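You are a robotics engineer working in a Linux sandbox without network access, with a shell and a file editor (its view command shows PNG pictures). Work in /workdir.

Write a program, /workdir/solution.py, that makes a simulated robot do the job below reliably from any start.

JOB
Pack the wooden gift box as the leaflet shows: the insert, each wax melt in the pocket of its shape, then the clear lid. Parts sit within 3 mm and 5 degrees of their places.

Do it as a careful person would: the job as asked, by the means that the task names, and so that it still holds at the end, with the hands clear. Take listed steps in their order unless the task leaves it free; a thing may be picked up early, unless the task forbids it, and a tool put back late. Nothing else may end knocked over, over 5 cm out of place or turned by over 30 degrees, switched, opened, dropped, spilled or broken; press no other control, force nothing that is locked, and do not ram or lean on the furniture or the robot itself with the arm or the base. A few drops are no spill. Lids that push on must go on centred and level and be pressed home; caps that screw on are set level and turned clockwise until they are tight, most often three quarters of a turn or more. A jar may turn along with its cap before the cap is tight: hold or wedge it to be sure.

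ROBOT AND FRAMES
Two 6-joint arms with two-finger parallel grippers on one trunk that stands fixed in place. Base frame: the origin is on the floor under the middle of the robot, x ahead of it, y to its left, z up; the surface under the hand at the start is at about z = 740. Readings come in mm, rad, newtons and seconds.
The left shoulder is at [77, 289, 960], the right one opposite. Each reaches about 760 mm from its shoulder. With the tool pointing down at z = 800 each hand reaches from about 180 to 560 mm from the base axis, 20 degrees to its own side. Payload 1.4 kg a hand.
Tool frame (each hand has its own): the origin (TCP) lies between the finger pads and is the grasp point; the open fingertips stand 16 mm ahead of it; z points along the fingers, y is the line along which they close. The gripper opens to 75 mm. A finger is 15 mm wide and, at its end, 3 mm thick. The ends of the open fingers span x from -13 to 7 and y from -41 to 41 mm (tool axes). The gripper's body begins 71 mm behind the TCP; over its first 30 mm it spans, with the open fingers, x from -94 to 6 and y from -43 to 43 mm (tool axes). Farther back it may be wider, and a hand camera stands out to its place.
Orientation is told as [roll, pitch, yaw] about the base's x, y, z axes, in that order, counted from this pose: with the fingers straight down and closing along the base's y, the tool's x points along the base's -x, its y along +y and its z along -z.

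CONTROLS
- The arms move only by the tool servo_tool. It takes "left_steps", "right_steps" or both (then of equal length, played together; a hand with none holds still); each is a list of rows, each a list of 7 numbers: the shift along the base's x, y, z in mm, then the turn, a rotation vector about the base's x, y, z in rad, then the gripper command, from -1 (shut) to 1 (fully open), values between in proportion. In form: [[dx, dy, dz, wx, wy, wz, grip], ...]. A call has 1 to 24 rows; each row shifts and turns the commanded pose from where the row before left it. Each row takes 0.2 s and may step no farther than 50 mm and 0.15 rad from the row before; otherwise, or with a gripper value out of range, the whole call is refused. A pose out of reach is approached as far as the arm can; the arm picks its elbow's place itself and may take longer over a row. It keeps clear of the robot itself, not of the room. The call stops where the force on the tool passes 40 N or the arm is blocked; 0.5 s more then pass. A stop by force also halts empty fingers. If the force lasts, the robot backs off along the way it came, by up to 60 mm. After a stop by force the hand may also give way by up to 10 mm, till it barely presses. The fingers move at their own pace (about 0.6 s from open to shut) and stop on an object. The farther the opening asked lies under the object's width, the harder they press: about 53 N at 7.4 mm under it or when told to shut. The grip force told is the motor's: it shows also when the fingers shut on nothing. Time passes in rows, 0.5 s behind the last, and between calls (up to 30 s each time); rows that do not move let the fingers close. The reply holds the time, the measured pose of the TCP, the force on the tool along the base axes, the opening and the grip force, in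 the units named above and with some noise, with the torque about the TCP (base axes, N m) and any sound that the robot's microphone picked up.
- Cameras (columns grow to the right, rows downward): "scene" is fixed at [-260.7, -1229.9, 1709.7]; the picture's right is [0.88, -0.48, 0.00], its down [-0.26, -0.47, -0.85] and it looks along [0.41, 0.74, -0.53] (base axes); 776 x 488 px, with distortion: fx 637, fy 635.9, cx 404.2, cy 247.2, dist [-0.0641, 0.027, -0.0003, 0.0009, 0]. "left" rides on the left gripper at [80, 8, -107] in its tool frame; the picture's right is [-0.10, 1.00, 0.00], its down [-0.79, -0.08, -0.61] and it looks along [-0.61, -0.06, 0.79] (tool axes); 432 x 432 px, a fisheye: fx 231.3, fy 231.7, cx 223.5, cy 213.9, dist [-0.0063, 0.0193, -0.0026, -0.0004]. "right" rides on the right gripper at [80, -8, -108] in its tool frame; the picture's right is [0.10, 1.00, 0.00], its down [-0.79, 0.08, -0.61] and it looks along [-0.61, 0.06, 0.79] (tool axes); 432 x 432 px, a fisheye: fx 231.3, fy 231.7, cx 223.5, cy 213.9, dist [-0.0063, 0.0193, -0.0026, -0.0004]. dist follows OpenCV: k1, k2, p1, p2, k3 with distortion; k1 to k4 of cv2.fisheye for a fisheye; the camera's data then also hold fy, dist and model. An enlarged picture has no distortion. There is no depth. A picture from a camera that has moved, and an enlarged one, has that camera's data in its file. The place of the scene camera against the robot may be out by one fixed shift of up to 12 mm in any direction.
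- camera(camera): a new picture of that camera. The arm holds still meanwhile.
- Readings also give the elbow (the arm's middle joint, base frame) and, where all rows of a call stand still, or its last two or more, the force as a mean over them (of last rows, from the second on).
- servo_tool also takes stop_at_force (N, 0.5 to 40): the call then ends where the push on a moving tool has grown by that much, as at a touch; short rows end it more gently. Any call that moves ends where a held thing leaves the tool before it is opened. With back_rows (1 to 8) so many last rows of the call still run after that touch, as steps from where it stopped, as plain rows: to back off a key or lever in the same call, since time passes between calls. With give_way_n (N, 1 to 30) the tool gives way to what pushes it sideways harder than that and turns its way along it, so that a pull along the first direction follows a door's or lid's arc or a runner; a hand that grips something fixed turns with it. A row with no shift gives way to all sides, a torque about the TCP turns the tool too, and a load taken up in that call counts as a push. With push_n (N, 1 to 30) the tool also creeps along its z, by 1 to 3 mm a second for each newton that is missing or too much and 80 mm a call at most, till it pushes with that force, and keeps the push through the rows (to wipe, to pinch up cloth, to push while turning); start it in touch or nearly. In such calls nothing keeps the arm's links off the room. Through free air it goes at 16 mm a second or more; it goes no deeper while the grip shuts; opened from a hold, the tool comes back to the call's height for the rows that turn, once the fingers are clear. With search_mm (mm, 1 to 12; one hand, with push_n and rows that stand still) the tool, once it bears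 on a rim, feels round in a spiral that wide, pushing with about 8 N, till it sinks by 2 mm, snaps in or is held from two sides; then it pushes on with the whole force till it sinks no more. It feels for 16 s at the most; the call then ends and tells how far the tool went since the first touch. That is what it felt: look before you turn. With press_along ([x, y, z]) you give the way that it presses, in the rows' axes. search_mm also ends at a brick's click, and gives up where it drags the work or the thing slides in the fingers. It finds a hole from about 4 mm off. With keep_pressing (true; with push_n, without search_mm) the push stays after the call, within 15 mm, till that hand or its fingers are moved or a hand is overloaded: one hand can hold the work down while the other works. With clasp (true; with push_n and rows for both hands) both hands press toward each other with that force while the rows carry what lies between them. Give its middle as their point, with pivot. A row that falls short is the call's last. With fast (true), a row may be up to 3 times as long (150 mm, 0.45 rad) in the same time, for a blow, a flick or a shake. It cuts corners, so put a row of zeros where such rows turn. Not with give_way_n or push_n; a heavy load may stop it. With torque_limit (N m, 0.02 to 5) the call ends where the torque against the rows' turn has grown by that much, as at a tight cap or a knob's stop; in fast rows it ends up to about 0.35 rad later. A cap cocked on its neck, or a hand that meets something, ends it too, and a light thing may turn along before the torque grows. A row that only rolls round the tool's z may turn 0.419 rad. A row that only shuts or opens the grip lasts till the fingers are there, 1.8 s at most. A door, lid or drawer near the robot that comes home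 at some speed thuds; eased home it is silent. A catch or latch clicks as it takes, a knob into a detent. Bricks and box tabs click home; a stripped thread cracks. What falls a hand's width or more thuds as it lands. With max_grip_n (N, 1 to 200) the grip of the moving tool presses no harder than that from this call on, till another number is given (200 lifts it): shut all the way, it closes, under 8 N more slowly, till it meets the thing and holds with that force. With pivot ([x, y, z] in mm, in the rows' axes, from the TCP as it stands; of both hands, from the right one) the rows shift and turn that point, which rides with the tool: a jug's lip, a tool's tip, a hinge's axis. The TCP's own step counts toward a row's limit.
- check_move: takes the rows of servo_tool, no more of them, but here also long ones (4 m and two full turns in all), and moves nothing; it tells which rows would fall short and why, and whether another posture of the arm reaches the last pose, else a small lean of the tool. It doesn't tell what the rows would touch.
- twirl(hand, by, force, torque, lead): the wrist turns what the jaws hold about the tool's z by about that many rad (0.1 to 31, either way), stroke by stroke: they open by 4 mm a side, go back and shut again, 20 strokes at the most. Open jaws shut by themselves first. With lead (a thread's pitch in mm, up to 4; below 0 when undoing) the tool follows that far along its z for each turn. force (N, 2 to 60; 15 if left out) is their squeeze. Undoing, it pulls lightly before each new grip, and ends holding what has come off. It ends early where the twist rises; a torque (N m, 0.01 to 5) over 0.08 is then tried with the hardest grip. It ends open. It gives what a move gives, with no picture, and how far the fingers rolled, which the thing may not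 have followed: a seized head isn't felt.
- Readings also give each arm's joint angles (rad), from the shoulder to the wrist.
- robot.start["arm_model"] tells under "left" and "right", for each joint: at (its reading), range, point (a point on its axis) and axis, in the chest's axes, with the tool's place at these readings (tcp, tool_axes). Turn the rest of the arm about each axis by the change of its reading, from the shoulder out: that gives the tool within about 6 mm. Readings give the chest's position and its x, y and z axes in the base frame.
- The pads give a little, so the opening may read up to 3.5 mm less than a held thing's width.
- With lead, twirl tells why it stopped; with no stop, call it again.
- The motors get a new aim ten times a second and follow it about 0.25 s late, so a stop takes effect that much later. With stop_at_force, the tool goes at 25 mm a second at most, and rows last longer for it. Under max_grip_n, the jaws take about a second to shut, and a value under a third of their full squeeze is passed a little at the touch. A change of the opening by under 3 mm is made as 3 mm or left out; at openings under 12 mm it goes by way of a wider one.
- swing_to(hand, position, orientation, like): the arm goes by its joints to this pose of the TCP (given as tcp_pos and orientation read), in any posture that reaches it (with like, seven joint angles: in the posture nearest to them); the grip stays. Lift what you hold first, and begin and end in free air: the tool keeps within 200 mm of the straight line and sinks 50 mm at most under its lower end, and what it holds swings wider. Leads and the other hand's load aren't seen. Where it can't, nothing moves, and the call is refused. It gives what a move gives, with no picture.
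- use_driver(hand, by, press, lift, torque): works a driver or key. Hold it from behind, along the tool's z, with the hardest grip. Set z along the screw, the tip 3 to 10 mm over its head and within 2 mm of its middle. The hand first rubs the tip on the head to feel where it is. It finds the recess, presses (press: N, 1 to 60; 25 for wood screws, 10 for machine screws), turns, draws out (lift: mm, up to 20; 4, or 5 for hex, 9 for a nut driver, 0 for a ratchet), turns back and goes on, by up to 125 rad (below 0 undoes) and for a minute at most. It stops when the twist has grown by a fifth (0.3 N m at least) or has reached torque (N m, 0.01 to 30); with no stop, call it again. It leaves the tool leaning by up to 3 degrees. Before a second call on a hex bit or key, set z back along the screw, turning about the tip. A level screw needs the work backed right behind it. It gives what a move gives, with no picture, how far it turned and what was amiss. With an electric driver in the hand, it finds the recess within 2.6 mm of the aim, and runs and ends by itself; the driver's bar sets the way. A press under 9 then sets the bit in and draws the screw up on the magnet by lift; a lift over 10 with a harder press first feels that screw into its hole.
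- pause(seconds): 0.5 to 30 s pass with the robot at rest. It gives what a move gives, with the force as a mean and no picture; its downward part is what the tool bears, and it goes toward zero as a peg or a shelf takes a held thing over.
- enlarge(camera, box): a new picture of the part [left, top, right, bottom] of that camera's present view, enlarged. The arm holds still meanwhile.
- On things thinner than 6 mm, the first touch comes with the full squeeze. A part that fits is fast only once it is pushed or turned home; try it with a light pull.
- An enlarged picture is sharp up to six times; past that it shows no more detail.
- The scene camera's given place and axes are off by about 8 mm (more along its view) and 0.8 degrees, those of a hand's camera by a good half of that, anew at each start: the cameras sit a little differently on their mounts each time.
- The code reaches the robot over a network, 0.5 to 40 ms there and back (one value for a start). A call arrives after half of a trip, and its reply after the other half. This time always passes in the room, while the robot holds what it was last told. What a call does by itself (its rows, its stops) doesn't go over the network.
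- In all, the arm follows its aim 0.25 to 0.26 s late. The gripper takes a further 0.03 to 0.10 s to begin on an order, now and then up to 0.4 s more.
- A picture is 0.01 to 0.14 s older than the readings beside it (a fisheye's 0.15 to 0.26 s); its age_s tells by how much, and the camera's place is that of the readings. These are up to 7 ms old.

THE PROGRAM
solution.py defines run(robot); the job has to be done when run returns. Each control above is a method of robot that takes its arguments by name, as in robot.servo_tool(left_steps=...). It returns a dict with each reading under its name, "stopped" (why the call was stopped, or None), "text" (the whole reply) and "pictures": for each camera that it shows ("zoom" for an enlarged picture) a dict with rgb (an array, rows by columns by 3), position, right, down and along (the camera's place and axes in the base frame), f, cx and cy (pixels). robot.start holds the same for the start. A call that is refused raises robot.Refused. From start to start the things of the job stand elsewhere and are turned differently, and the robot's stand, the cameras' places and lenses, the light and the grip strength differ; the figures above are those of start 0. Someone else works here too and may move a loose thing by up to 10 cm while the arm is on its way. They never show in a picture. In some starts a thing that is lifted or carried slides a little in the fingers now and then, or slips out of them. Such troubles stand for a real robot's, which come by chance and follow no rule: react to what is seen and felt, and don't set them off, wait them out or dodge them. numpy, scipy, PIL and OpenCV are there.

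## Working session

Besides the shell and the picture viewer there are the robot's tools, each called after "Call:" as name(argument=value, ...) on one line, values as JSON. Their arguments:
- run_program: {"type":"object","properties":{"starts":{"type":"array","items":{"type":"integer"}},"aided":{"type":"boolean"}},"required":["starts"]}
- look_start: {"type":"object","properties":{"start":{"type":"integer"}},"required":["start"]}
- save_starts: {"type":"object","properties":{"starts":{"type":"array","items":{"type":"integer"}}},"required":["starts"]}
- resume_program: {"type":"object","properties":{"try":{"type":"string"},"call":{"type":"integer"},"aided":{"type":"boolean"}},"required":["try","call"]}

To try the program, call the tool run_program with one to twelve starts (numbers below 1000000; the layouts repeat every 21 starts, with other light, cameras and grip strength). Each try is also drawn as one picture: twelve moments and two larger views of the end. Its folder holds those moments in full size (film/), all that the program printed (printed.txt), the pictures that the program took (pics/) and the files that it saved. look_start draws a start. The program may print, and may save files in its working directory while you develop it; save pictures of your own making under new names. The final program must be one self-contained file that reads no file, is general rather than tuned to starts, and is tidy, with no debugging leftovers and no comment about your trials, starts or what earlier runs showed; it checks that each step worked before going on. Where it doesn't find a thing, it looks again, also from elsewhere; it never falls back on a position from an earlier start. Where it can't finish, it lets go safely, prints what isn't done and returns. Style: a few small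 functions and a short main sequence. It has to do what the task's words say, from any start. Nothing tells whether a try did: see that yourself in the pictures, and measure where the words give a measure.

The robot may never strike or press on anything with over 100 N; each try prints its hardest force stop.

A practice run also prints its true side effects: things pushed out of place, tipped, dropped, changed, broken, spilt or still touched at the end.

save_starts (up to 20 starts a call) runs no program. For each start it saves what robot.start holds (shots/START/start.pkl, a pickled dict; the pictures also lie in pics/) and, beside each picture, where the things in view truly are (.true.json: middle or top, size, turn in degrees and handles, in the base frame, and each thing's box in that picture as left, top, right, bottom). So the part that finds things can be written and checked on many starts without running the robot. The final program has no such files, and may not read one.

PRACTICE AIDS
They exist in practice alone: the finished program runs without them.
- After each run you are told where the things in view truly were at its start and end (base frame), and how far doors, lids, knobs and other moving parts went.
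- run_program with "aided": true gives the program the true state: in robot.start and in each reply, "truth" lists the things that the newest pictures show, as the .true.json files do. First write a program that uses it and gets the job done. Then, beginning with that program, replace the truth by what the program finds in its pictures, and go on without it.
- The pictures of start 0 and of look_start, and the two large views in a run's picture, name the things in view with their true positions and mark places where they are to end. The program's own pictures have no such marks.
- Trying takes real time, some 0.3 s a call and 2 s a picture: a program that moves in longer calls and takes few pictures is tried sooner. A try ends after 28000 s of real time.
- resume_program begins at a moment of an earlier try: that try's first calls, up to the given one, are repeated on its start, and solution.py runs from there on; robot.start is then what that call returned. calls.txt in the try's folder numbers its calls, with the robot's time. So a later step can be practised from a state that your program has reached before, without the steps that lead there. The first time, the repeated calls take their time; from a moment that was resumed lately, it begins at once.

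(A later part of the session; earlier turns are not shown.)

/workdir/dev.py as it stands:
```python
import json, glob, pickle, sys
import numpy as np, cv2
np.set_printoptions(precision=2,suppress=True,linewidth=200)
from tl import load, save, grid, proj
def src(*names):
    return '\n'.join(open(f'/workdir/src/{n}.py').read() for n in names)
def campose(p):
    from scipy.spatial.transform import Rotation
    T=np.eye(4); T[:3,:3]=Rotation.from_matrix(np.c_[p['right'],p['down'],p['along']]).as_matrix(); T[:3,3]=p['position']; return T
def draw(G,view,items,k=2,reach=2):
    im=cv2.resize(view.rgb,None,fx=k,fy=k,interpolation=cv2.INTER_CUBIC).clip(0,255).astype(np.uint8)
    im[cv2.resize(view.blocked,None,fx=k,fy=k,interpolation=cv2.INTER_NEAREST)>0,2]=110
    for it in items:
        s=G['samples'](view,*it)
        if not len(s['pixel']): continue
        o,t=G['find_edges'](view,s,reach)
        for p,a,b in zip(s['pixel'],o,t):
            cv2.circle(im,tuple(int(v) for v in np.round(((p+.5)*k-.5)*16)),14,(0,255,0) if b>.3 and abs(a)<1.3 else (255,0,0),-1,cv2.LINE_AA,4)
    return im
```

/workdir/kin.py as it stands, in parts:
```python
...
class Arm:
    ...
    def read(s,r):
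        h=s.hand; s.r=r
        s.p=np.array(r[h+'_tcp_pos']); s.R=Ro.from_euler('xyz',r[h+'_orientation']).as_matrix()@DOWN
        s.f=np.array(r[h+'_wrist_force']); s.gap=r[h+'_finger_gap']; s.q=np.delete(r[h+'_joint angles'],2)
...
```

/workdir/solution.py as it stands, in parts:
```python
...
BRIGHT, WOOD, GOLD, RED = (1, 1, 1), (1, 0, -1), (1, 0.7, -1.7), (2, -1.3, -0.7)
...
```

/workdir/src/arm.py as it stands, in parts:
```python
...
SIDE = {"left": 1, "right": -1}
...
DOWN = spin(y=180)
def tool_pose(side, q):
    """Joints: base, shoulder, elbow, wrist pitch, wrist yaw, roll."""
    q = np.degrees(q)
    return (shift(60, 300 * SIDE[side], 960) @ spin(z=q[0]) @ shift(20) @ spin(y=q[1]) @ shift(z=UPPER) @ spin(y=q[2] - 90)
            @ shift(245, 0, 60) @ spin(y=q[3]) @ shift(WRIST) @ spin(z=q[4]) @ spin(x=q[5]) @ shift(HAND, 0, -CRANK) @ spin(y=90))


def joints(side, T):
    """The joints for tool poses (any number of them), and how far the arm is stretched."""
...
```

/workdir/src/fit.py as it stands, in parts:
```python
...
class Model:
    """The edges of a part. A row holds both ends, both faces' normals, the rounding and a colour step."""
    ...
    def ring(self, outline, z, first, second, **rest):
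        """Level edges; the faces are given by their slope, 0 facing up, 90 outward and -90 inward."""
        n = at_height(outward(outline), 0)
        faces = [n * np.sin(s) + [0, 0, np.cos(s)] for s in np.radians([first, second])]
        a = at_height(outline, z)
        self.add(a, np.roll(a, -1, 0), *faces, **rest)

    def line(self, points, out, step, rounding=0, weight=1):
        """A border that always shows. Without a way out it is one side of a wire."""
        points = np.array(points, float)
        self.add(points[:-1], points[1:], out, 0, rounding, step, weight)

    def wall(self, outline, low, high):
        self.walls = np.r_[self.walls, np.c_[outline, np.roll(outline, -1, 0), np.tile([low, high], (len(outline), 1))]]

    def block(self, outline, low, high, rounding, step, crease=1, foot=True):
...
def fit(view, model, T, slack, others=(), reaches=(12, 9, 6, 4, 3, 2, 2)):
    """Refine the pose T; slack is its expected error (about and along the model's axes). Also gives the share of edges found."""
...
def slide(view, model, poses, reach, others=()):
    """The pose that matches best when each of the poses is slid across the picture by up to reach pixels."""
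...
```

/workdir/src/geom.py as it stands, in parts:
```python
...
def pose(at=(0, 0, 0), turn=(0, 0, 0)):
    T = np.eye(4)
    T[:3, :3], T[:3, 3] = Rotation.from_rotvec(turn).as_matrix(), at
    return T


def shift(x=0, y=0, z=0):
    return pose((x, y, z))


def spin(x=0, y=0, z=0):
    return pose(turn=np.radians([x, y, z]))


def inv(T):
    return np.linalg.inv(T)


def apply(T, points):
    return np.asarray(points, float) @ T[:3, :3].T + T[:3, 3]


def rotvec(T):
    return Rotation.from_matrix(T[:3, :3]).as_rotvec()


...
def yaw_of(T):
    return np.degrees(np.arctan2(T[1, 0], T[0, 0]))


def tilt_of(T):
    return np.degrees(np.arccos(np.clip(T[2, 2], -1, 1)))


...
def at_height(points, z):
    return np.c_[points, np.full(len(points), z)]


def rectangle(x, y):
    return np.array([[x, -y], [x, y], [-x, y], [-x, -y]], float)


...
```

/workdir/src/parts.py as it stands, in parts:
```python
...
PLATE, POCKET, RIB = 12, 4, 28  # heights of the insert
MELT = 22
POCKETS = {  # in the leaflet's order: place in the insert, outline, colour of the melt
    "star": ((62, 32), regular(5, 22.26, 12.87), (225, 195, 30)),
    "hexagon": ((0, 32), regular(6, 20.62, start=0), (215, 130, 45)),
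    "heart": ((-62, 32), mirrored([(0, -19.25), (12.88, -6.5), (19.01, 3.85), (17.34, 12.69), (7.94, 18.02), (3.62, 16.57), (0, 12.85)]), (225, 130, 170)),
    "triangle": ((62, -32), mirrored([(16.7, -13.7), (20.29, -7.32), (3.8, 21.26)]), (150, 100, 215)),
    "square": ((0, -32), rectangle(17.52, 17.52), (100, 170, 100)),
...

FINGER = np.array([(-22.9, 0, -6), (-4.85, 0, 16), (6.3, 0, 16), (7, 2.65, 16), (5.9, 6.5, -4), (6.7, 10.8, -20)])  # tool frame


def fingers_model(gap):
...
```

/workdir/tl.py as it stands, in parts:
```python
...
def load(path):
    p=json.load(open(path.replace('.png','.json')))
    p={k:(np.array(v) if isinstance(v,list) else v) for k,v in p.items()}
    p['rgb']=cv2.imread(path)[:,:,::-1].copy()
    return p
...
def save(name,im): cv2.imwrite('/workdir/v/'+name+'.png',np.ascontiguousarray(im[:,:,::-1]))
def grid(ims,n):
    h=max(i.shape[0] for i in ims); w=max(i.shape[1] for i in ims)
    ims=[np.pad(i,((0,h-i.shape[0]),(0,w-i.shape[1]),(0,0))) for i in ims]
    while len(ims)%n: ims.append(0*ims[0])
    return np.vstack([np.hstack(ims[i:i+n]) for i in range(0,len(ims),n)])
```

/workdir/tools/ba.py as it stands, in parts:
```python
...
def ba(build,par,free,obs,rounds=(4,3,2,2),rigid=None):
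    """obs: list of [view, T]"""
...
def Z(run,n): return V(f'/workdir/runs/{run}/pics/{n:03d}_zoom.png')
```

View /workdir/v/f.png

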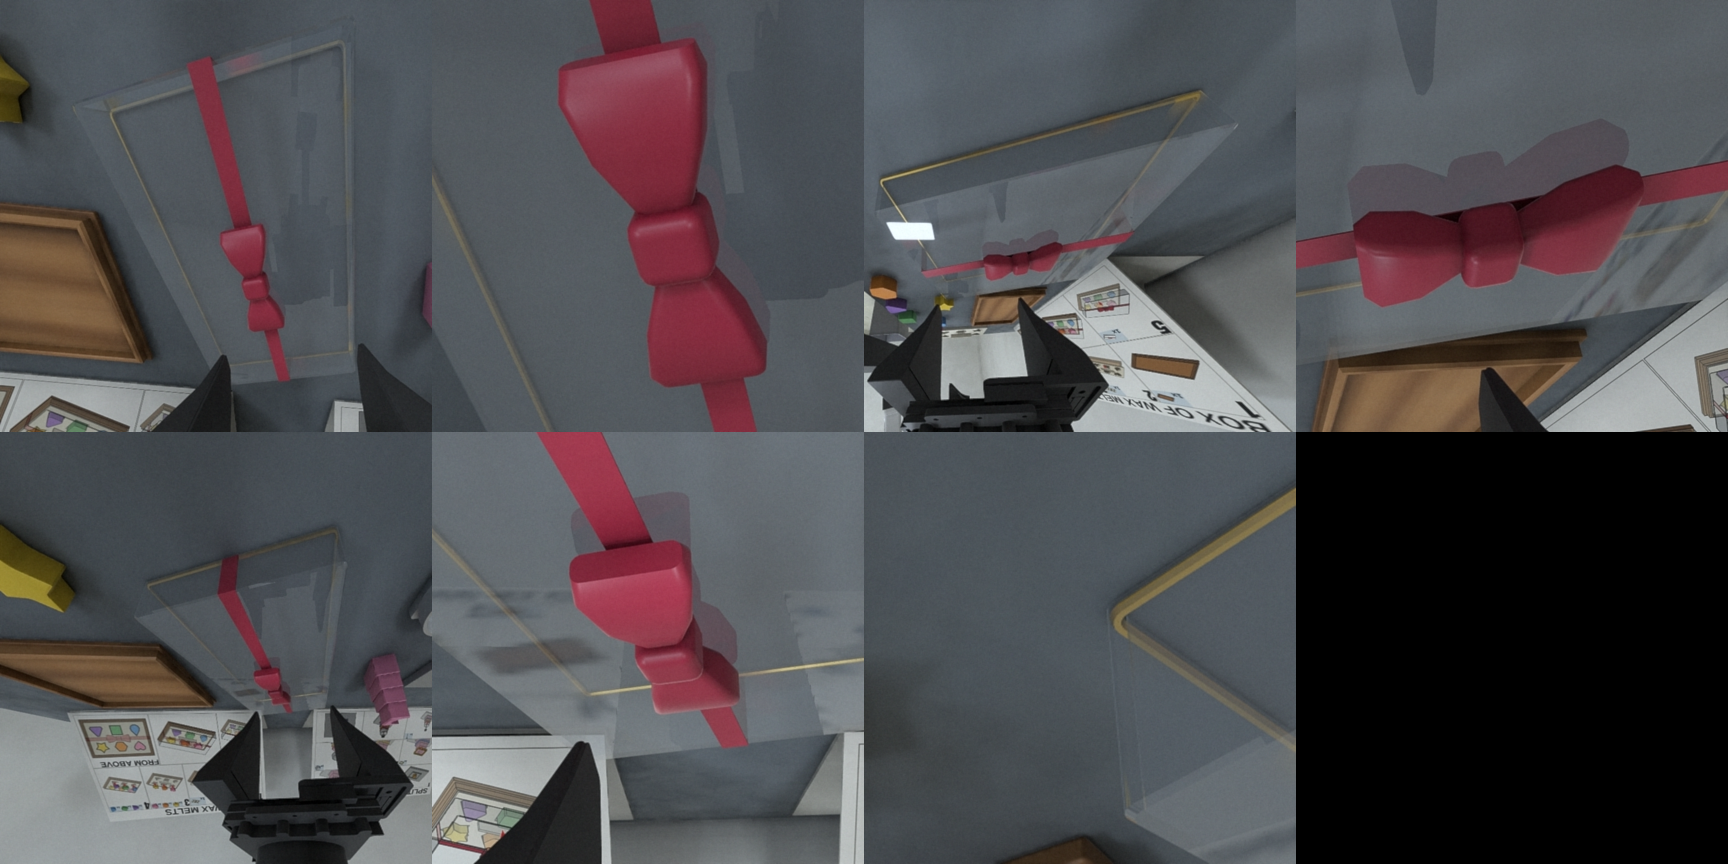

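```bash
cd /workdir && cat > /tmp/a6.py <<'EOF'
exec(open('/workdir/tools/ba.py').read())
exec(src('parts'))
def build(p):
    m=Model(); X,Y=p['band']; o=rectangle(X,Y); ring=at_height(np.r_[o,o[:1]],p['bz'])
    for pts in(ring,ring[::-1]): m.line(pts,0,GOLD,p['br'])
    for sx in(1,-1):
        for sy in(1,-1):
            m.line([(sx*40,sy*p['w'],p['top']),(sx*p['end'],sy*p['w'],p['top']),(sx*p['end'],sy*p['w'],p['low'])],(0,sy,0),RED)
    a,b,c,d,e=p['loop']
    for sx in(1,-1):
        m.block(sx*np.array([(8,-a),(b,-c),(d,-e),(d,e),(b,c),(8,a)]),41,p['lh'],1.5,RED,0,foot=False)
    return m
par=dict(band=[105,72],bz=1.2,br=1.2,w=6,top=40.3,end=106.2,low=3,loop=[6,31,14,38,12],lh=52)
Tt=shift(423,260,740)@spin(z=15); obs=[]
for n in(148,149,155,156,161,162,168):
    v=Z('007_start9',n); m=build(par)
    T=slide(v,m,[Tt@spin(z=a) for a in(-4,-2,0,2,4)],int(v.f*.1)); T,f=fit(v,m,T,[3,3,3,10,10,10]); print(n,f,T[:3,3],yaw_of(T),tilt_of(T)); obs.append([v,T])
p=ba(build,par,['bz','br','w','top','end','loop','lh'],obs[:6]); print(p)
save('f',grid([draw(globals(),v,[(build(p),T)],k=1) for v,T in obs],4))
EOF
python3 /tmp/a6.py
```

```text
148 0.7318007662835249 [417.56 263.45 740.47] 12.45072255512355 1.2219134293210905
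149 0.7056603773584905 [419.18 260.2  733.04] 12.363875938135305 1.8643705798766457
155 0.6338383838383839 [425.89 260.76 737.51] 13.09708678890365 0.8008804564264658
156 0.33073929961089493 [420.29 264.21 739.89] 16.2097983619986 0.9101781860831007
161 0.6677524429967426 [419.5  262.89 733.04] 12.828969323319688 2.155760943423986
162 0.6810933940774487 [421.73 263.71 734.  ] 12.571424814923647 2.051548386076102
168 0.506578947368421 [426.1  261.29 739.22] 13.50753374022718 1.0986489866912201
rms 0.30075983625433284 inl 0.5509689464204985
{'band': array([105.,  72.]), 'bz': array(2.95), 'br': array(1.), 'w': array(6.07), 'top': array(38.23), 'end': array(106.37), 'low': array(3.), 'loop': array([ 6.12, 30.47, 14.97, 36.87, 12.31]), 'lh': array(52.33)}
```

View /workdir/v/f.png

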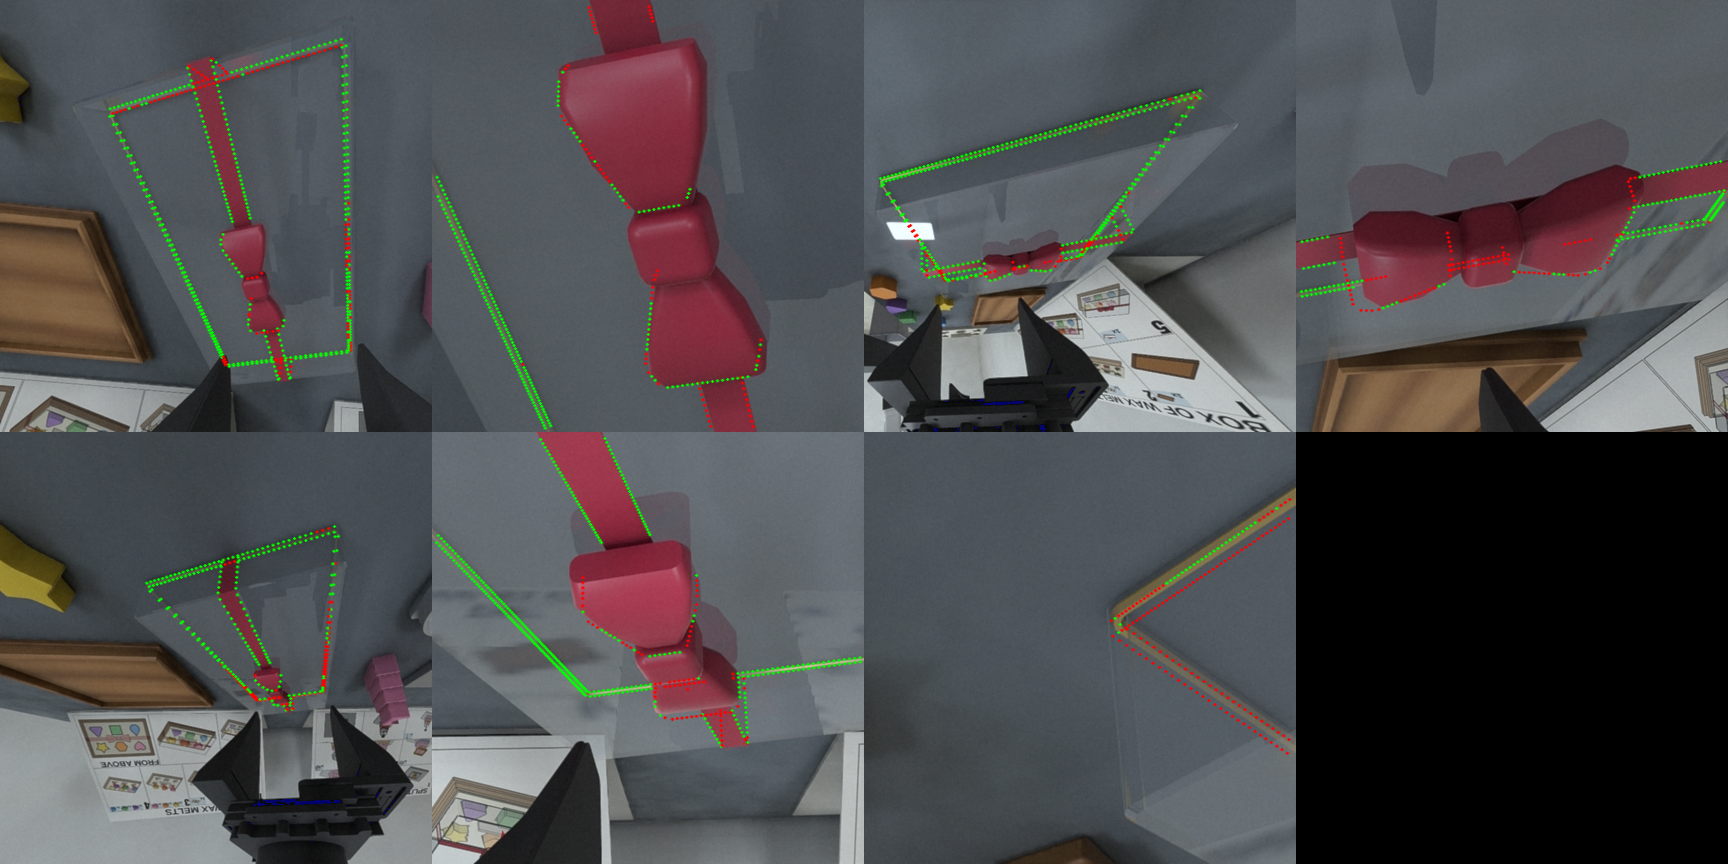

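```bash
cd /workdir && cat > /tmp/a6.py <<'EOF'
exec(open('/workdir/tools/ba.py').read())
exec(src('parts'))
print([t for t in json.load(open('shots/9/pics/000_left.true.json')) if 'lid' in str(t)])
def build(p):
    m=Model(); X,Y=p['band']; o=rectangle(X,Y); ring=at_height(np.r_[o,o[:1]],p['bz'])
    for pts in(ring,ring[::-1]): m.line(pts,0,GOLD,p['br'])
    for sx in(1,-1):
        m.wall(np.array([(sx*105,-7),(sx*105,7)]),0,39)
        for sy in(1,-1):
            m.line([(sx*40,sy*p['w'],p['top']),(sx*p['end'],sy*p['w'],p['top']),(sx*p['end'],sy*p['w'],p['low'])],(0,sy,0),RED)
        m.line([(sx*p['end'],-5,p['top']),(sx*p['end'],5,p['top'])],(sx,0,0),RED)
    return m
par=dict(band=[105,72],bz=2,br=1.,w=6,top=40.3,end=106.3,low=3)
Tt=shift(423,260,740)@spin(z=15); obs=[]
for n in(148,155,161):
    v=Z('007_start9',n); m=build(par)
    T=slide(v,m,[Tt@spin(z=a) for a in(-4,-2,0,2,4)],int(v.f*.1)); T,f=fit(v,m,T,[3,3,3,10,10,10]); print(n,f,T[:3,3],yaw_of(T),tilt_of(T)); obs.append([v,T])
p=ba(build,par,['bz','br','w','band'],obs); print(p); print([T[:3,3] for v,T in obs])
save('f',grid([draw(globals(),v,[(build(p),T)],k=2)[:700,100:] for v,T in obs[::2]],2))
EOF
python3 /tmp/a6.py
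```

```text
[]
148 0.7928870292887029 [417.43 263.47 739.95] 12.429796050489404 1.4266039102966996
155 0.6569920844327177 [425.65 260.49 735.91] 13.285232841581953 1.4768687768587196
161 0.6689655172413793 [419.73 262.98 732.13] 12.912655811111641 2.3225583333648236
rms 0.31805755538032554 inl 0.5452405671525509
{'band': array([104.82,  71.65]), 'bz': array(5.01), 'br': array(0.95), 'w': array(6.01), 'top': array(40.3), 'end': array(106.3), 'low': array(3.)}
[array([417.32, 263.41, 738.11]), array([426.16, 261.05, 733.67]), array([419.05, 263.33, 732.13])]
```

View /workdir/v/f.png

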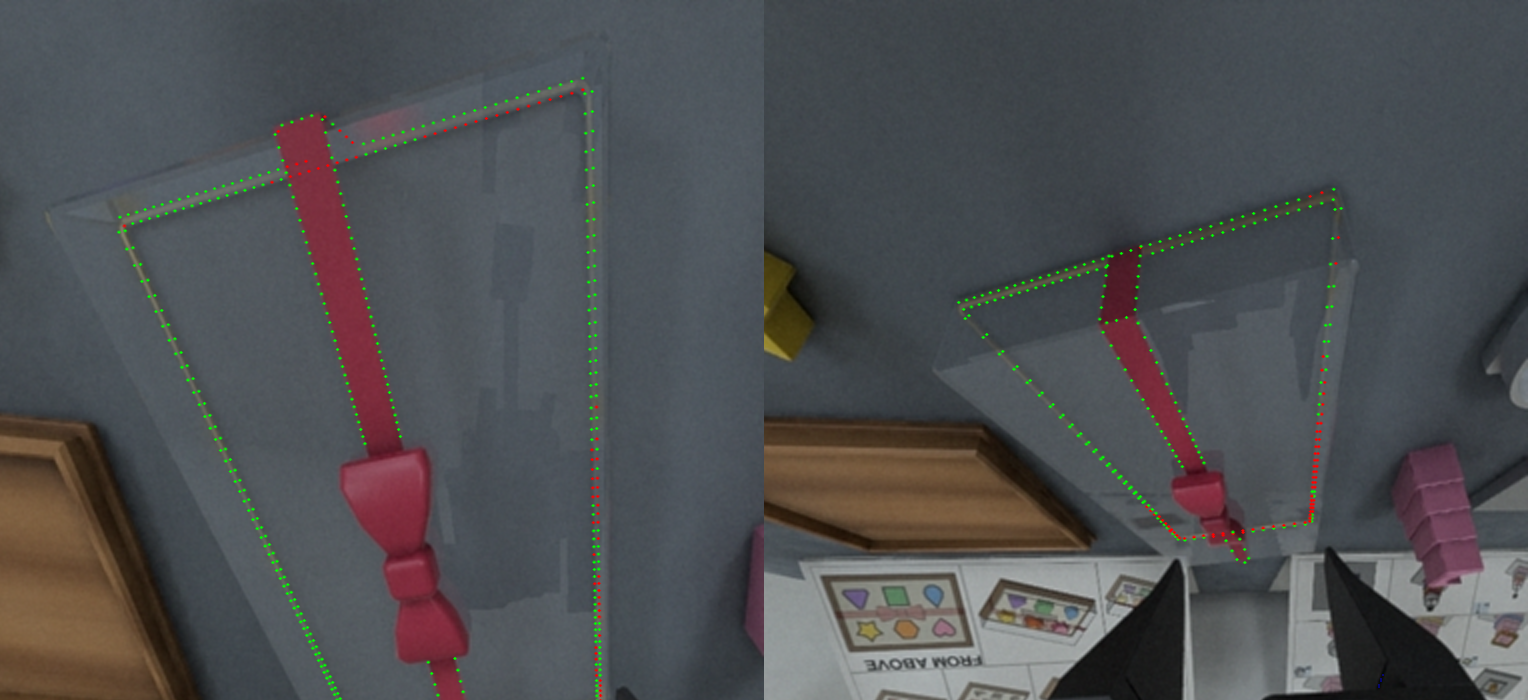

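```bash
cd /workdir && python3 - <<'EOF'
import json
d=json.load(open('shots/9/pics/000_scene.true.json'))
d=d if isinstance(d,list) else list(d.values())[0]
for t in d: print({k:v for k,v in t.items() if k!='box'})
EOF
python3 - <<'EOF'
import sys; sys.path.insert(0,'/workdir')
from dev import *
im=load('/workdir/runs/007_start9/pics/168_zoom.png')['rgb'][140:300,220:400]
im2=load('/workdir/runs/007_start9/pics/161_zoom.png')['rgb'][80:180,140:360]
f=lambda im,k:cv2.resize((im*1.8).clip(0,255).astype(np.uint8),None,fx=k,fy=k,interpolation=cv2.INTER_CUBIC)
save('f',grid([f(im,3),f(im2,4)],2))
EOF
```

```text
Traceback (most recent call last):
  File "<stdin>", line 4, in <module>
TypeError: 'float' object is not iterable
```

View /workdir/v/f.png

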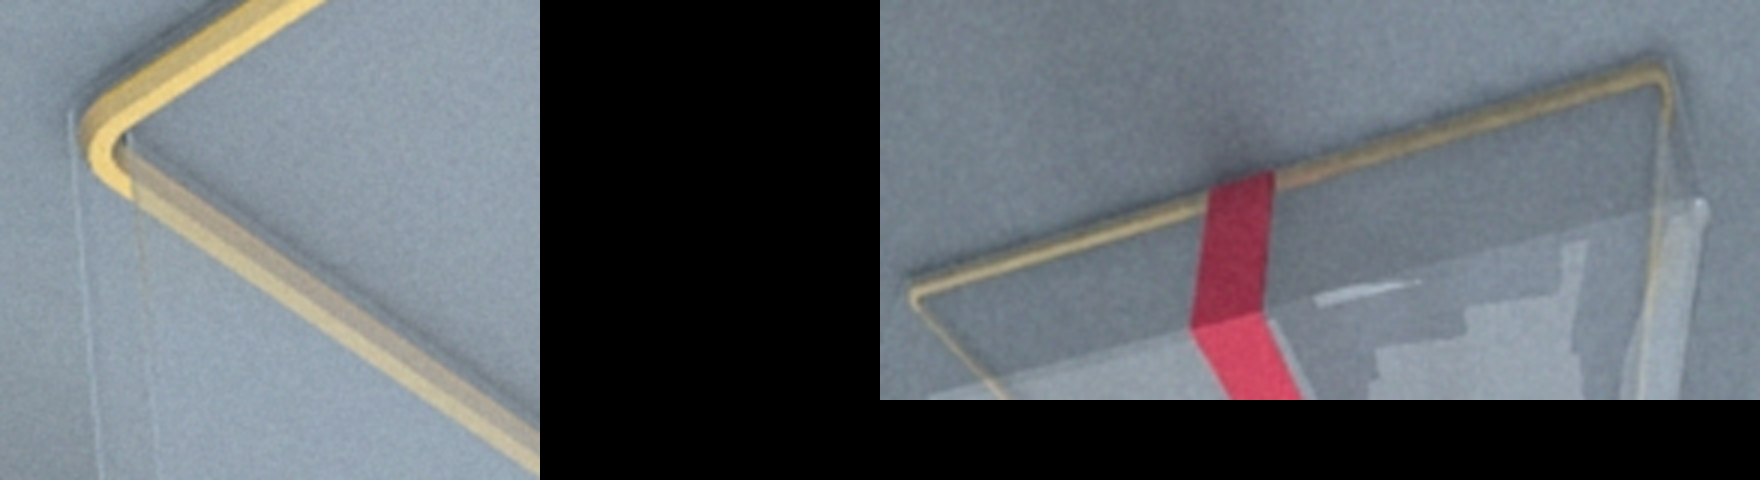

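```bash
cd /workdir && python3 - <<'EOF'
import json
d=json.load(open('shots/9/pics/000_scene.true.json'))
for k,v in d.items():
    if isinstance(v,list):
        for t in v: print({k:v for k,v in t.items() if 'box' not in k and 'pix' not in k})
EOF
```

```text
{'name': 'cream box insert', 'centre': [364.0, -195.0, 754.0], 'size': [190.0, 124.0, 28.0], 'yaw': -2.0, 'tilt': 0, 'foot_top_z': [740.0, 768.0]}
{'name': 'pink heart wax melt', 'centre': [291.0, -87.0, 751.0], 'size': [36.0, 34.0, 22.0], 'yaw': 72.0, 'tilt': 0, 'foot_top_z': [740.0, 762.0]}
{'name': 'orange hexagon wax melt', 'centre': [246.0, 166.0, 751.0], 'size': [39.0, 34.0, 22.0], 'yaw': 11.0, 'tilt': 0, 'foot_top_z': [740.0, 762.0]}
{'name': 'yellow star wax melt', 'centre': [330.0, 102.0, 751.0], 'size': [39.0, 37.0, 22.0], 'yaw': -6.0, 'tilt': 0, 'foot_top_z': [740.0, 762.0]}
{'name': 'blue drop wax melt', 'centre': [302.0, -27.0, 751.0], 'size': [29.0, 40.0, 22.0], 'yaw': 97.0, 'tilt': 0, 'foot_top_z': [740.0, 762.0]}
{'name': 'green square wax melt', 'centre': [236.0, 29.0, 751.0], 'size': [33.0, 33.0, 22.0], 'yaw': 180.0, 'tilt': 0, 'foot_top_z': [740.0, 762.0]}
{'name': 'purple triangle wax melt', 'centre': [234.0, 98.0, 751.0], 'size': [38.0, 33.0, 22.0], 'yaw': 142.0, 'tilt': 0, 'foot_top_z': [740.0, 762.0]}
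{'name': 'clear ribboned lid', 'centre': [423.0, 260.0, 767.0], 'size': [212.0, 146.0, 54.0], 'yaw': 15.0, 'tilt': 0, 'foot_top_z': [740.0, 794.0]}
{'name': 'wooden gift box', 'centre': [468.0, 25.0, 749.0], 'size': [212.0, 146.0, 18.0], 'yaw': -90.0, 'tilt': 0, 'foot_top_z': [740.0, 758.0]}
{'name': 'mould funnel', 'centre': [323.0, 415.0, 754.0], 'size': [54.0, 54.0, 28.0], 'yaw': -80.0, 'tilt': 0, 'foot_top_z': [740.0, 768.0]}
{'name': 'pink mould half', 'centre': [428.0, 420.0, 786.0], 'size': [29.0, 50.0, 92.0], 'yaw': -70.0, 'tilt': 0, 'foot_top_z': [740.0, 832.0]}
{'name': 'yellow mould band', 'centre': [293.0, 515.0, 746.0], 'size': [57.0, 49.0, 12.0], 'yaw': -99.0, 'tilt': 0, 'foot_top_z': [740.0, 752.0]}
{'name': 'leaflet', 'centre': [680.0, 9.0, 873.0], 'size': [420.0, 193.0, 265.0], 'yaw': -90.0, 'tilt': 0, 'foot_top_z': [740.0, 1005.0]}
{'name': 'steel mould foot', 'centre': [408.0, 565.0, 757.0], 'size': [140.0, 110.0, 34.0], 'yaw': -90.0, 'tilt': 0, 'foot_top_z': [740.0, 774.0]}
```

```bash
cd /workdir && python3 - <<'EOF'
s=open('src/parts.py').read()
s=s.replace('''

FINGER = np''','''

def lid_model():
    model, band = Model(), at_height(rectangle(104.8, 71.7)[[0, 1, 2, 3, 0]], 2.8)
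    model.line(band, 0, GOLD, 0.95)
    model.line(band[::-1], 0, GOLD, 0.95)
    for x in (1, -1):
        model.wall(np.array([(105 * x, -7), (105 * x, 7)]), 0, LID - 1)
        model.line([(106.3 * x, -5, LID), (106.3 * x, 5, LID)], (x, 0, 0), RED)
        for y in (1, -1):
            model.line([(40 * x, 6 * y, LID), (106.3 * x, 6 * y, LID), (106.3 * x, 6 * y, 2)], (0, y, 0), RED)
    return model


FINGER = np''').replace("MELT = 22\n","MELT = 22\nLID, BOW = 38.1, 54  # heights of the lid\n")
open('src/parts.py','w').write(s)
EOF
cat > /tmp/a7.py <<'EOF'
import sys; sys.path.insert(0,'/workdir')
from dev import *
exec(src('geom','fit','parts','arm'))
LIM=np.array([[-2,-2,-3,-1.48,-1.48,-2.0],[2,2,3,1.48,1.48,2.0]])
def need(side,p,head,tilt=0,S=503):
    # p = lowest fingertip point; returns min lean
    for lean in range(0,62,2):
        T=shift(*p)@spin(y=-tilt)@spin(z=head)@spin(y=-lean)@DOWN@shift(-6,0,-16)
        q,s=joints(side,T)
        if s<S and (q>LIM[0]).all() and (q<LIM[1]).all(): return lean
    return 99
H=dict(star=(18,-18,54,-54),hexagon=(30,-30),heart=(11,-11,45,-45),triangle=(30,-30),square=(0,),drop=(13,-13))
seen=set()
for n in range(20):
    tr={}
    for c in('scene','left','right'):
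        d=json.load(open(f'shots/{n}/pics/000_{c}.true.json'))
        for v in d.values():
            if isinstance(v,list):
                for t in v: tr[t['name']]=t
    if 'wooden gift box' not in tr: continue
    bx,by,_=tr['wooden gift box']['centre']
    room=min([bx-73-t['centre'][0]-20 for k,t in tr.items() if 'melt' in k and abs(t['centre'][1]-by)<130]+[200])
    out='%2d (%d,%4d) room %3d'%(n,bx,by,room)
    for pull in(0,40):
        B=shift(bx-pull,by,740)@spin(z=-90)
        out+=' |'
        for name,(pl,_,_) in POCKETS.items():
            p=apply(B,[*pl,20]); out+=' '+'/'.join('%2d'%min(need(s,p,h) for h in H[name]) for s in SIDE)
        out+=' ins %2d'%need('right',apply(B,[32,-37,12]),0)
        p=apply(B,[0,0,48]); out+=' lid '+','.join('%2d'%min(need('left',p,-90,a),need('right',p,90,a)) for a in(0,4,8))
    print(out)
EOF
python3 /tmp/a7.py
```

```text
 0 (568, -75) room  23 | 54/22 44/26 36/34 42/ 6 36/14 24/20 ins 10 lid 36,26,16 | 46/14 36/18 28/24 34/ 0 28/ 4 16/12 ins  0 lid 14, 6, 0
 1 (518, -75) room  37 | 44/10 34/16 26/22 32/ 0 26/ 2 14/10 ins  0 lid 10, 2, 0 | 36/ 0 26/ 6 18/16 26/ 0 18/ 0  4/ 0 ins  0 lid  0, 0, 0
 2 (568,  75) room  42 | 32/36 26/44 22/54 20/24 14/36  8/46 ins 30 lid 36,26,16 | 24/28 18/36 14/44 12/16  4/28  0/38 ins 20 lid 14, 6, 0
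 3 (518, -25) room  33 | 36/16 28/22 20/28 24/ 0 16/ 8  6/18 ins  4 lid 20,14, 8 | 28/ 0 20/14 12/22 18/ 0  8/ 0  0/10 ins  0 lid  6, 0, 0
 4 (568, -25) room  36 | 46/26 36/32 30/38 34/12 28/20 18/28 ins 14 lid 44,34,26 | 38/18 28/24 22/30 26/ 0 18/12  8/20 ins  6 lid 24,18,10
 5 (668,  25) room  51 | 99/52 54/60 48/99 46/38 42/50 34/56 ins 42 lid 99,99,99 | 52/42 44/50 38/60 38/30 32/40 24/48 ins 34 lid 99,99,99
 6 (618,  25) room  41 | 50/40 42/48 36/58 36/28 30/38 22/46 ins 32 lid 99,99,60 | 40/32 34/38 28/48 28/20 22/30 14/38 ins 24 lid 50,40,30
 7 (618, -25) room  22 | 58/36 48/42 42/50 42/22 38/30 28/36 ins 26 lid 99,99,60 | 48/28 38/34 32/40 34/14 30/22 20/30 ins 16 lid 50,40,30
 8 (618, -25) room  40 | 58/36 48/42 42/50 42/22 38/30 28/36 ins 26 lid 99,99,60 | 48/28 38/34 32/40 34/14 30/22 20/30 ins 16 lid 50,40,30
 9 (468,  25) room  45 | 20/ 0 12/18  0/26  2/ 0  0/ 6  0/18 ins  0 lid  4, 0, 0 | 12/ 0  0/10  0/20  0/ 0  0/ 0  0/ 8 ins  0 lid  0, 0, 0
10 (518, -25) room  28 | 36/16 28/22 20/28 24/ 0 16/ 8  6/18 ins  4 lid 20,14, 8 | 28/ 0 20/14 12/22 18/ 0  8/ 0  0/10 ins  0 lid  6, 0, 0
11 (568,  75) room  18 | 32/36 26/44 22/54 20/24 14/36  8/46 ins 30 lid 36,26,16 | 24/28 18/36 14/44 12/16  4/28  0/38 ins 20 lid 14, 6, 0
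12 (568, -75) room  22 | 54/22 44/26 36/34 42/ 6 36/14 24/20 ins 10 lid 36,26,16 | 46/14 36/18 28/24 34/ 0 28/ 4 16/12 ins  0 lid 14, 6, 0
13 (568, -25) room  48 | 46/26 36/32 30/38 34/12 28/20 18/28 ins 14 lid 44,34,26 | 38/18 28/24 22/30 26/ 0 18/12  8/20 ins  6 lid 24,18,10
14 (568,  75) room  25 | 32/36 26/44 22/54 20/24 14/36  8/46 ins 30 lid 36,26,16 | 24/28 18/36 14/44 12/16  4/28  0/38 ins 20 lid 14, 6, 0
16 (568, 125) room  21 | 28/42 22/52 20/99 14/30 10/48  4/58 ins 40 lid 28,16, 4 | 20/34 14/44 10/54  2/22  0/40  0/50 ins 32 lid  2, 0, 0
17 (568,  25) room  36 | 38/30 32/36 26/46 26/18 20/28 12/36 ins 20 lid 44,34,26 | 32/22 24/28 18/38 20/ 8 12/18  2/28 ins 12 lid 24,18,10
18 (618, 125) room  37 | 38/54 34/99 30/99 24/38 20/60 16/99 ins 50 lid 99,99,50 | 30/44 24/54 22/99 16/32 12/52  8/60 ins 42 lid 38,22,10
19 (618, -25) room  67 | 58/36 48/42 42/50 42/22 38/30 28/36 ins 26 lid 99,99,60 | 48/28 38/34 32/40 34/14 30/22 20/30 ins 16 lid 50,40,30
```

```bash
cd /workdir
cat > /tmp/a8.py <<'EOF'
import sys; sys.path.insert(0,'/workdir')
from dev import *
exec(src('geom','fit','parts','arm'))
from scipy.optimize import least_squares
np.set_printoptions(precision=1)
for run,E in (('008_start13',shift(-.5,2.2,-4.3)),('008_start16',shift(-.5,-2.6,0))):
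    D,J,t=pickle.load(open(f'/workdir/runs/{run}/data.pkl','rb'))
    O=pickle.load(open(f'/tmp/{run}.pkl','rb')); D=[d for d in D if d[0]!='fing']
    Q=[];C=[];S=[]
    Ji=iter(J); s=np.zeros(6)
    hist=[]
    for d,o in zip(D,O):
        q0=joints('right',d[2])[0]; q=joints('right',campose(d[5])@inv(d[6]))[0]
        if abs(q-q0).max()>.002: print(d[0],'creep',1000*(q-q0),end='; ')
        if d[0]!='pose':
            j,k=int(d[0][1]),int(d[0].split()[1])
            for jj,kk,c,qq in Ji:
                hist.append((qq,None))
                if (jj,kk)==(j,k): break
        hist.append((q,o[3]@inv(o[4])@E))
    print()
    def res(x):
        s=np.zeros(6); r=[]; last=hist[0][0]
        for q,T in hist:
            s=np.clip(s+q-last,-abs(x[6:12]),abs(x[6:12])); last=q
            if T is not None:
                e=inv(tool_pose('right',q-s+x[:6])@pose(turn=x[12:15]))@T; r.append(np.r_[e[:3,3],rotvec(e)*100])
        return np.r_[np.ravel(r[1:]),x[12:15]*100]
    o=least_squares(res,np.r_[np.zeros(6),np.full(6,.004),0,0,0],x_scale=.01,loss='soft_l1')
    r=o.fun[:-3].reshape(-1,6); print(o.x*1000); print('pose rms',np.sqrt((r[:9]**2).mean(0)),'step rms',np.sqrt((r[9:]**2).mean(0)))
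EOF
python3 /tmp/a8.py
```

```text
pose creep [ 0.4  1.2 -2.7  2.2  0.6  0. ]; pose creep [-0.1  1.2 -3.   3.6 -0.4 -0.3]; pose creep [-0.8  1.1 -3.   2.6 -0.2 -0.9]; pose creep [-0.6 -1.5  1.5  1.1  2.6 -2.2]; pose creep [-1.2  1.1 -2.3  0.8  2.9 -0.4]; pose creep [-0.5  0.3 -1.9  3.2  3.8 -1.2]; pose creep [-1.4  1.  -2.1  0.2  1.7 -1.8]; pose creep [-0.6  1.  -1.6 -0.2  3.4 -0.2]; j0 6 creep [-0.1  1.1 -1.8 -0.1  2.3 -0.1]; j0 -3 creep [-0.5 -0.6 -3.2  4.5  2.  -0.3]; j0 -6 creep [-0.1  0.5 -3.4  4.3  3.3 -1.3]; j1 6 creep [-0.3  0.4 -1.8  1.5  3.  -0.9]; j1 0 creep [ 0.5  0.7 -3.3  3.6  1.8  0.1]; j1 -3 creep [-0.4  1.  -3.4  2.7  2.7 -0.5]; j1 -6 creep [-0.5  0.7 -2.5  1.5  2.8 -0.2]; j1 0 creep [ 0.1  1.  -2.8  1.2  1.6  0.6]; j2 6 creep [ 0.3  0.1 -2.8  3.7  1.1  0.6]; j2 0 creep [-0.6 -0.2 -0.9 -0.3  3.3 -1. ]; j2 -6 creep [ 0.2 -0.1 -3.3  4.2  2.  -0.9]; j3 6 creep [-0.1 -0.5 -0.9  2.   1.4  0.5]; j3 0 creep [-0.8  0.1 -0.4 -0.7  2.5 -0.7]; j3 -3 creep [-0.6  0.7 -2.9  3.   3.4 -1. ]; j3 -6 creep [ 0.   0.7 -2.2  0.3  1.2  0.1]; j3 0 creep [ 0.1 -0.3 -2.6  6.3  1.1  0.8]; j4 6 creep [ 0.2  0.2 -2.5  2.   1.3  1. ]; j4 0 creep [-0.2  1.  -2.7  1.8  1.4 -0.3]; j4 -3 creep [-0.1  0.5 -2.5  2.5  1.6 -0.2]; j5 -3 creep [-0.8  0.9 -4.1  4.2  1.8 -0.6]; j5 0 creep [-0.  -0.9 -1.4  2.3  1.2  1.6]; 
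[ 16.1 -24.2  35.2 -32.1 -30.9 -37.    2.9   1.7   1.9   3.    4.2  -3.6   4.4  10.1   7.1]
pose rms [0.7 0.9 0.5 0.4 0.4 0.6] step rms [1.1 0.4 0.2 0.2 0.3 0.2]
pose creep [ 1.1 -0.1  1.4 -2.6 -0.1  0.7]; pose creep [ 0.5  0.7 -0.5  0.9 -2.9  1.6]; pose creep [ 0.6 -0.1 -0.4  3.  -3.1  2.4]; pose creep [ 1.2 -1.4  2.2 -1.8  0.2  1.6]; pose creep [ 0.   1.5 -2.1 -0.1 -2.  -0.3]; pose creep [-0.3  1.7 -3.4  2.8 -3.6  0.7]; pose creep [ 1.  -0.1  0.5 -2.  -2.5  0.3]; pose creep [ 0.1  1.  -2.2 -1.1  0.6 -0.8]; j0 6 creep [ 0.   1.5 -2.9  1.  -0.8  0.1]; j0 0 creep [ 1.   1.2 -1.1 -2.  -2.9  0.4]; j0 -3 creep [ 0.7  1.1 -3.3  1.8 -1.4 -0. ]; j0 -6 creep [ 1.1  1.8 -3.5  1.4 -2.9  1.2]; j0 0 creep [ 0.   1.7 -3.2  0.6 -0.9  0. ]; j1 6 creep [ 0.1  2.1 -4.3  2.5  0.2 -0.5]; j1 0 creep [ 0.6  1.6 -2.8  0.1 -1.8  1.1]; j1 -3 creep [ 1.7  1.6 -3.1  1.3 -2.9  0.7]; j1 -6 creep [ 1.5  1.3 -2.1 -0.2 -2.8  0.5]; j1 0 creep [ 1.3  1.1 -1.2 -1.7 -2.3  1.2]; j2 0 creep [ 0.8  1.5 -1.9 -0.2 -2.2  1.6]; j2 -6 creep [ 1.  -0.7 -0.7 -1.4 -2.7  1.2]; j2 0 creep [ 1.3  1.2 -3.2  1.6 -2.7  2. ]; j3 6 creep [ 0.3  1.1 -3.2  1.6 -0.  -0.1]; j3 0 creep [ 1.3  1.  -0.9 -2.  -3.   1.8]; j3 -3 creep [ 1.1  0.2 -0.7 -2.1 -2.   0.8]; j3 -6 creep [ 1.2  0.8 -2.9  1.  -2.7  1.7]; j3 0 creep [ 1.5  1.  -2.9  0.7 -2.   1.2]; j4 6 creep [ 1.   0.4 -2.7  1.2 -1.8  0.7]; j4 0 creep [ 1.1  0.9 -1.5 -1.3 -3.2  1.6]; j4 -3 creep [ 0.9  1.2 -2.5  0.3 -1.5 -0. ]; j4 -6 creep [ 0.8  1.3 -4.5  3.2 -1.4  0.2]; j5 6 creep [ 0.9  1.  -1.8 -0.5 -2.1  2. ]; j5 0 creep [ 2.   0.4 -1.7  0.2 -3.9  2.3]; j5 -3 creep [ 1.1  1.  -0.9 -2.7 -2.6 -0.8]; j5 -6 creep [ 0.9  2.  -2.5 -0.5 -2.5 -0.4]; j5 0 creep [ 1.5  1.4 -2.5  0.8 -4.2  3.5]; 
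[ -4.8   8.2  -8.8  14.3  -2.1 -54.7   3.8   4.3  -2.    1.4   3.5   3.6  -1.3  11.3  -6.2]
pose rms [1.6 1.8 0.9 0.9 0.6 0.5] step rms [0.8 0.5 0.2 0.3 0.2 0.3]
```

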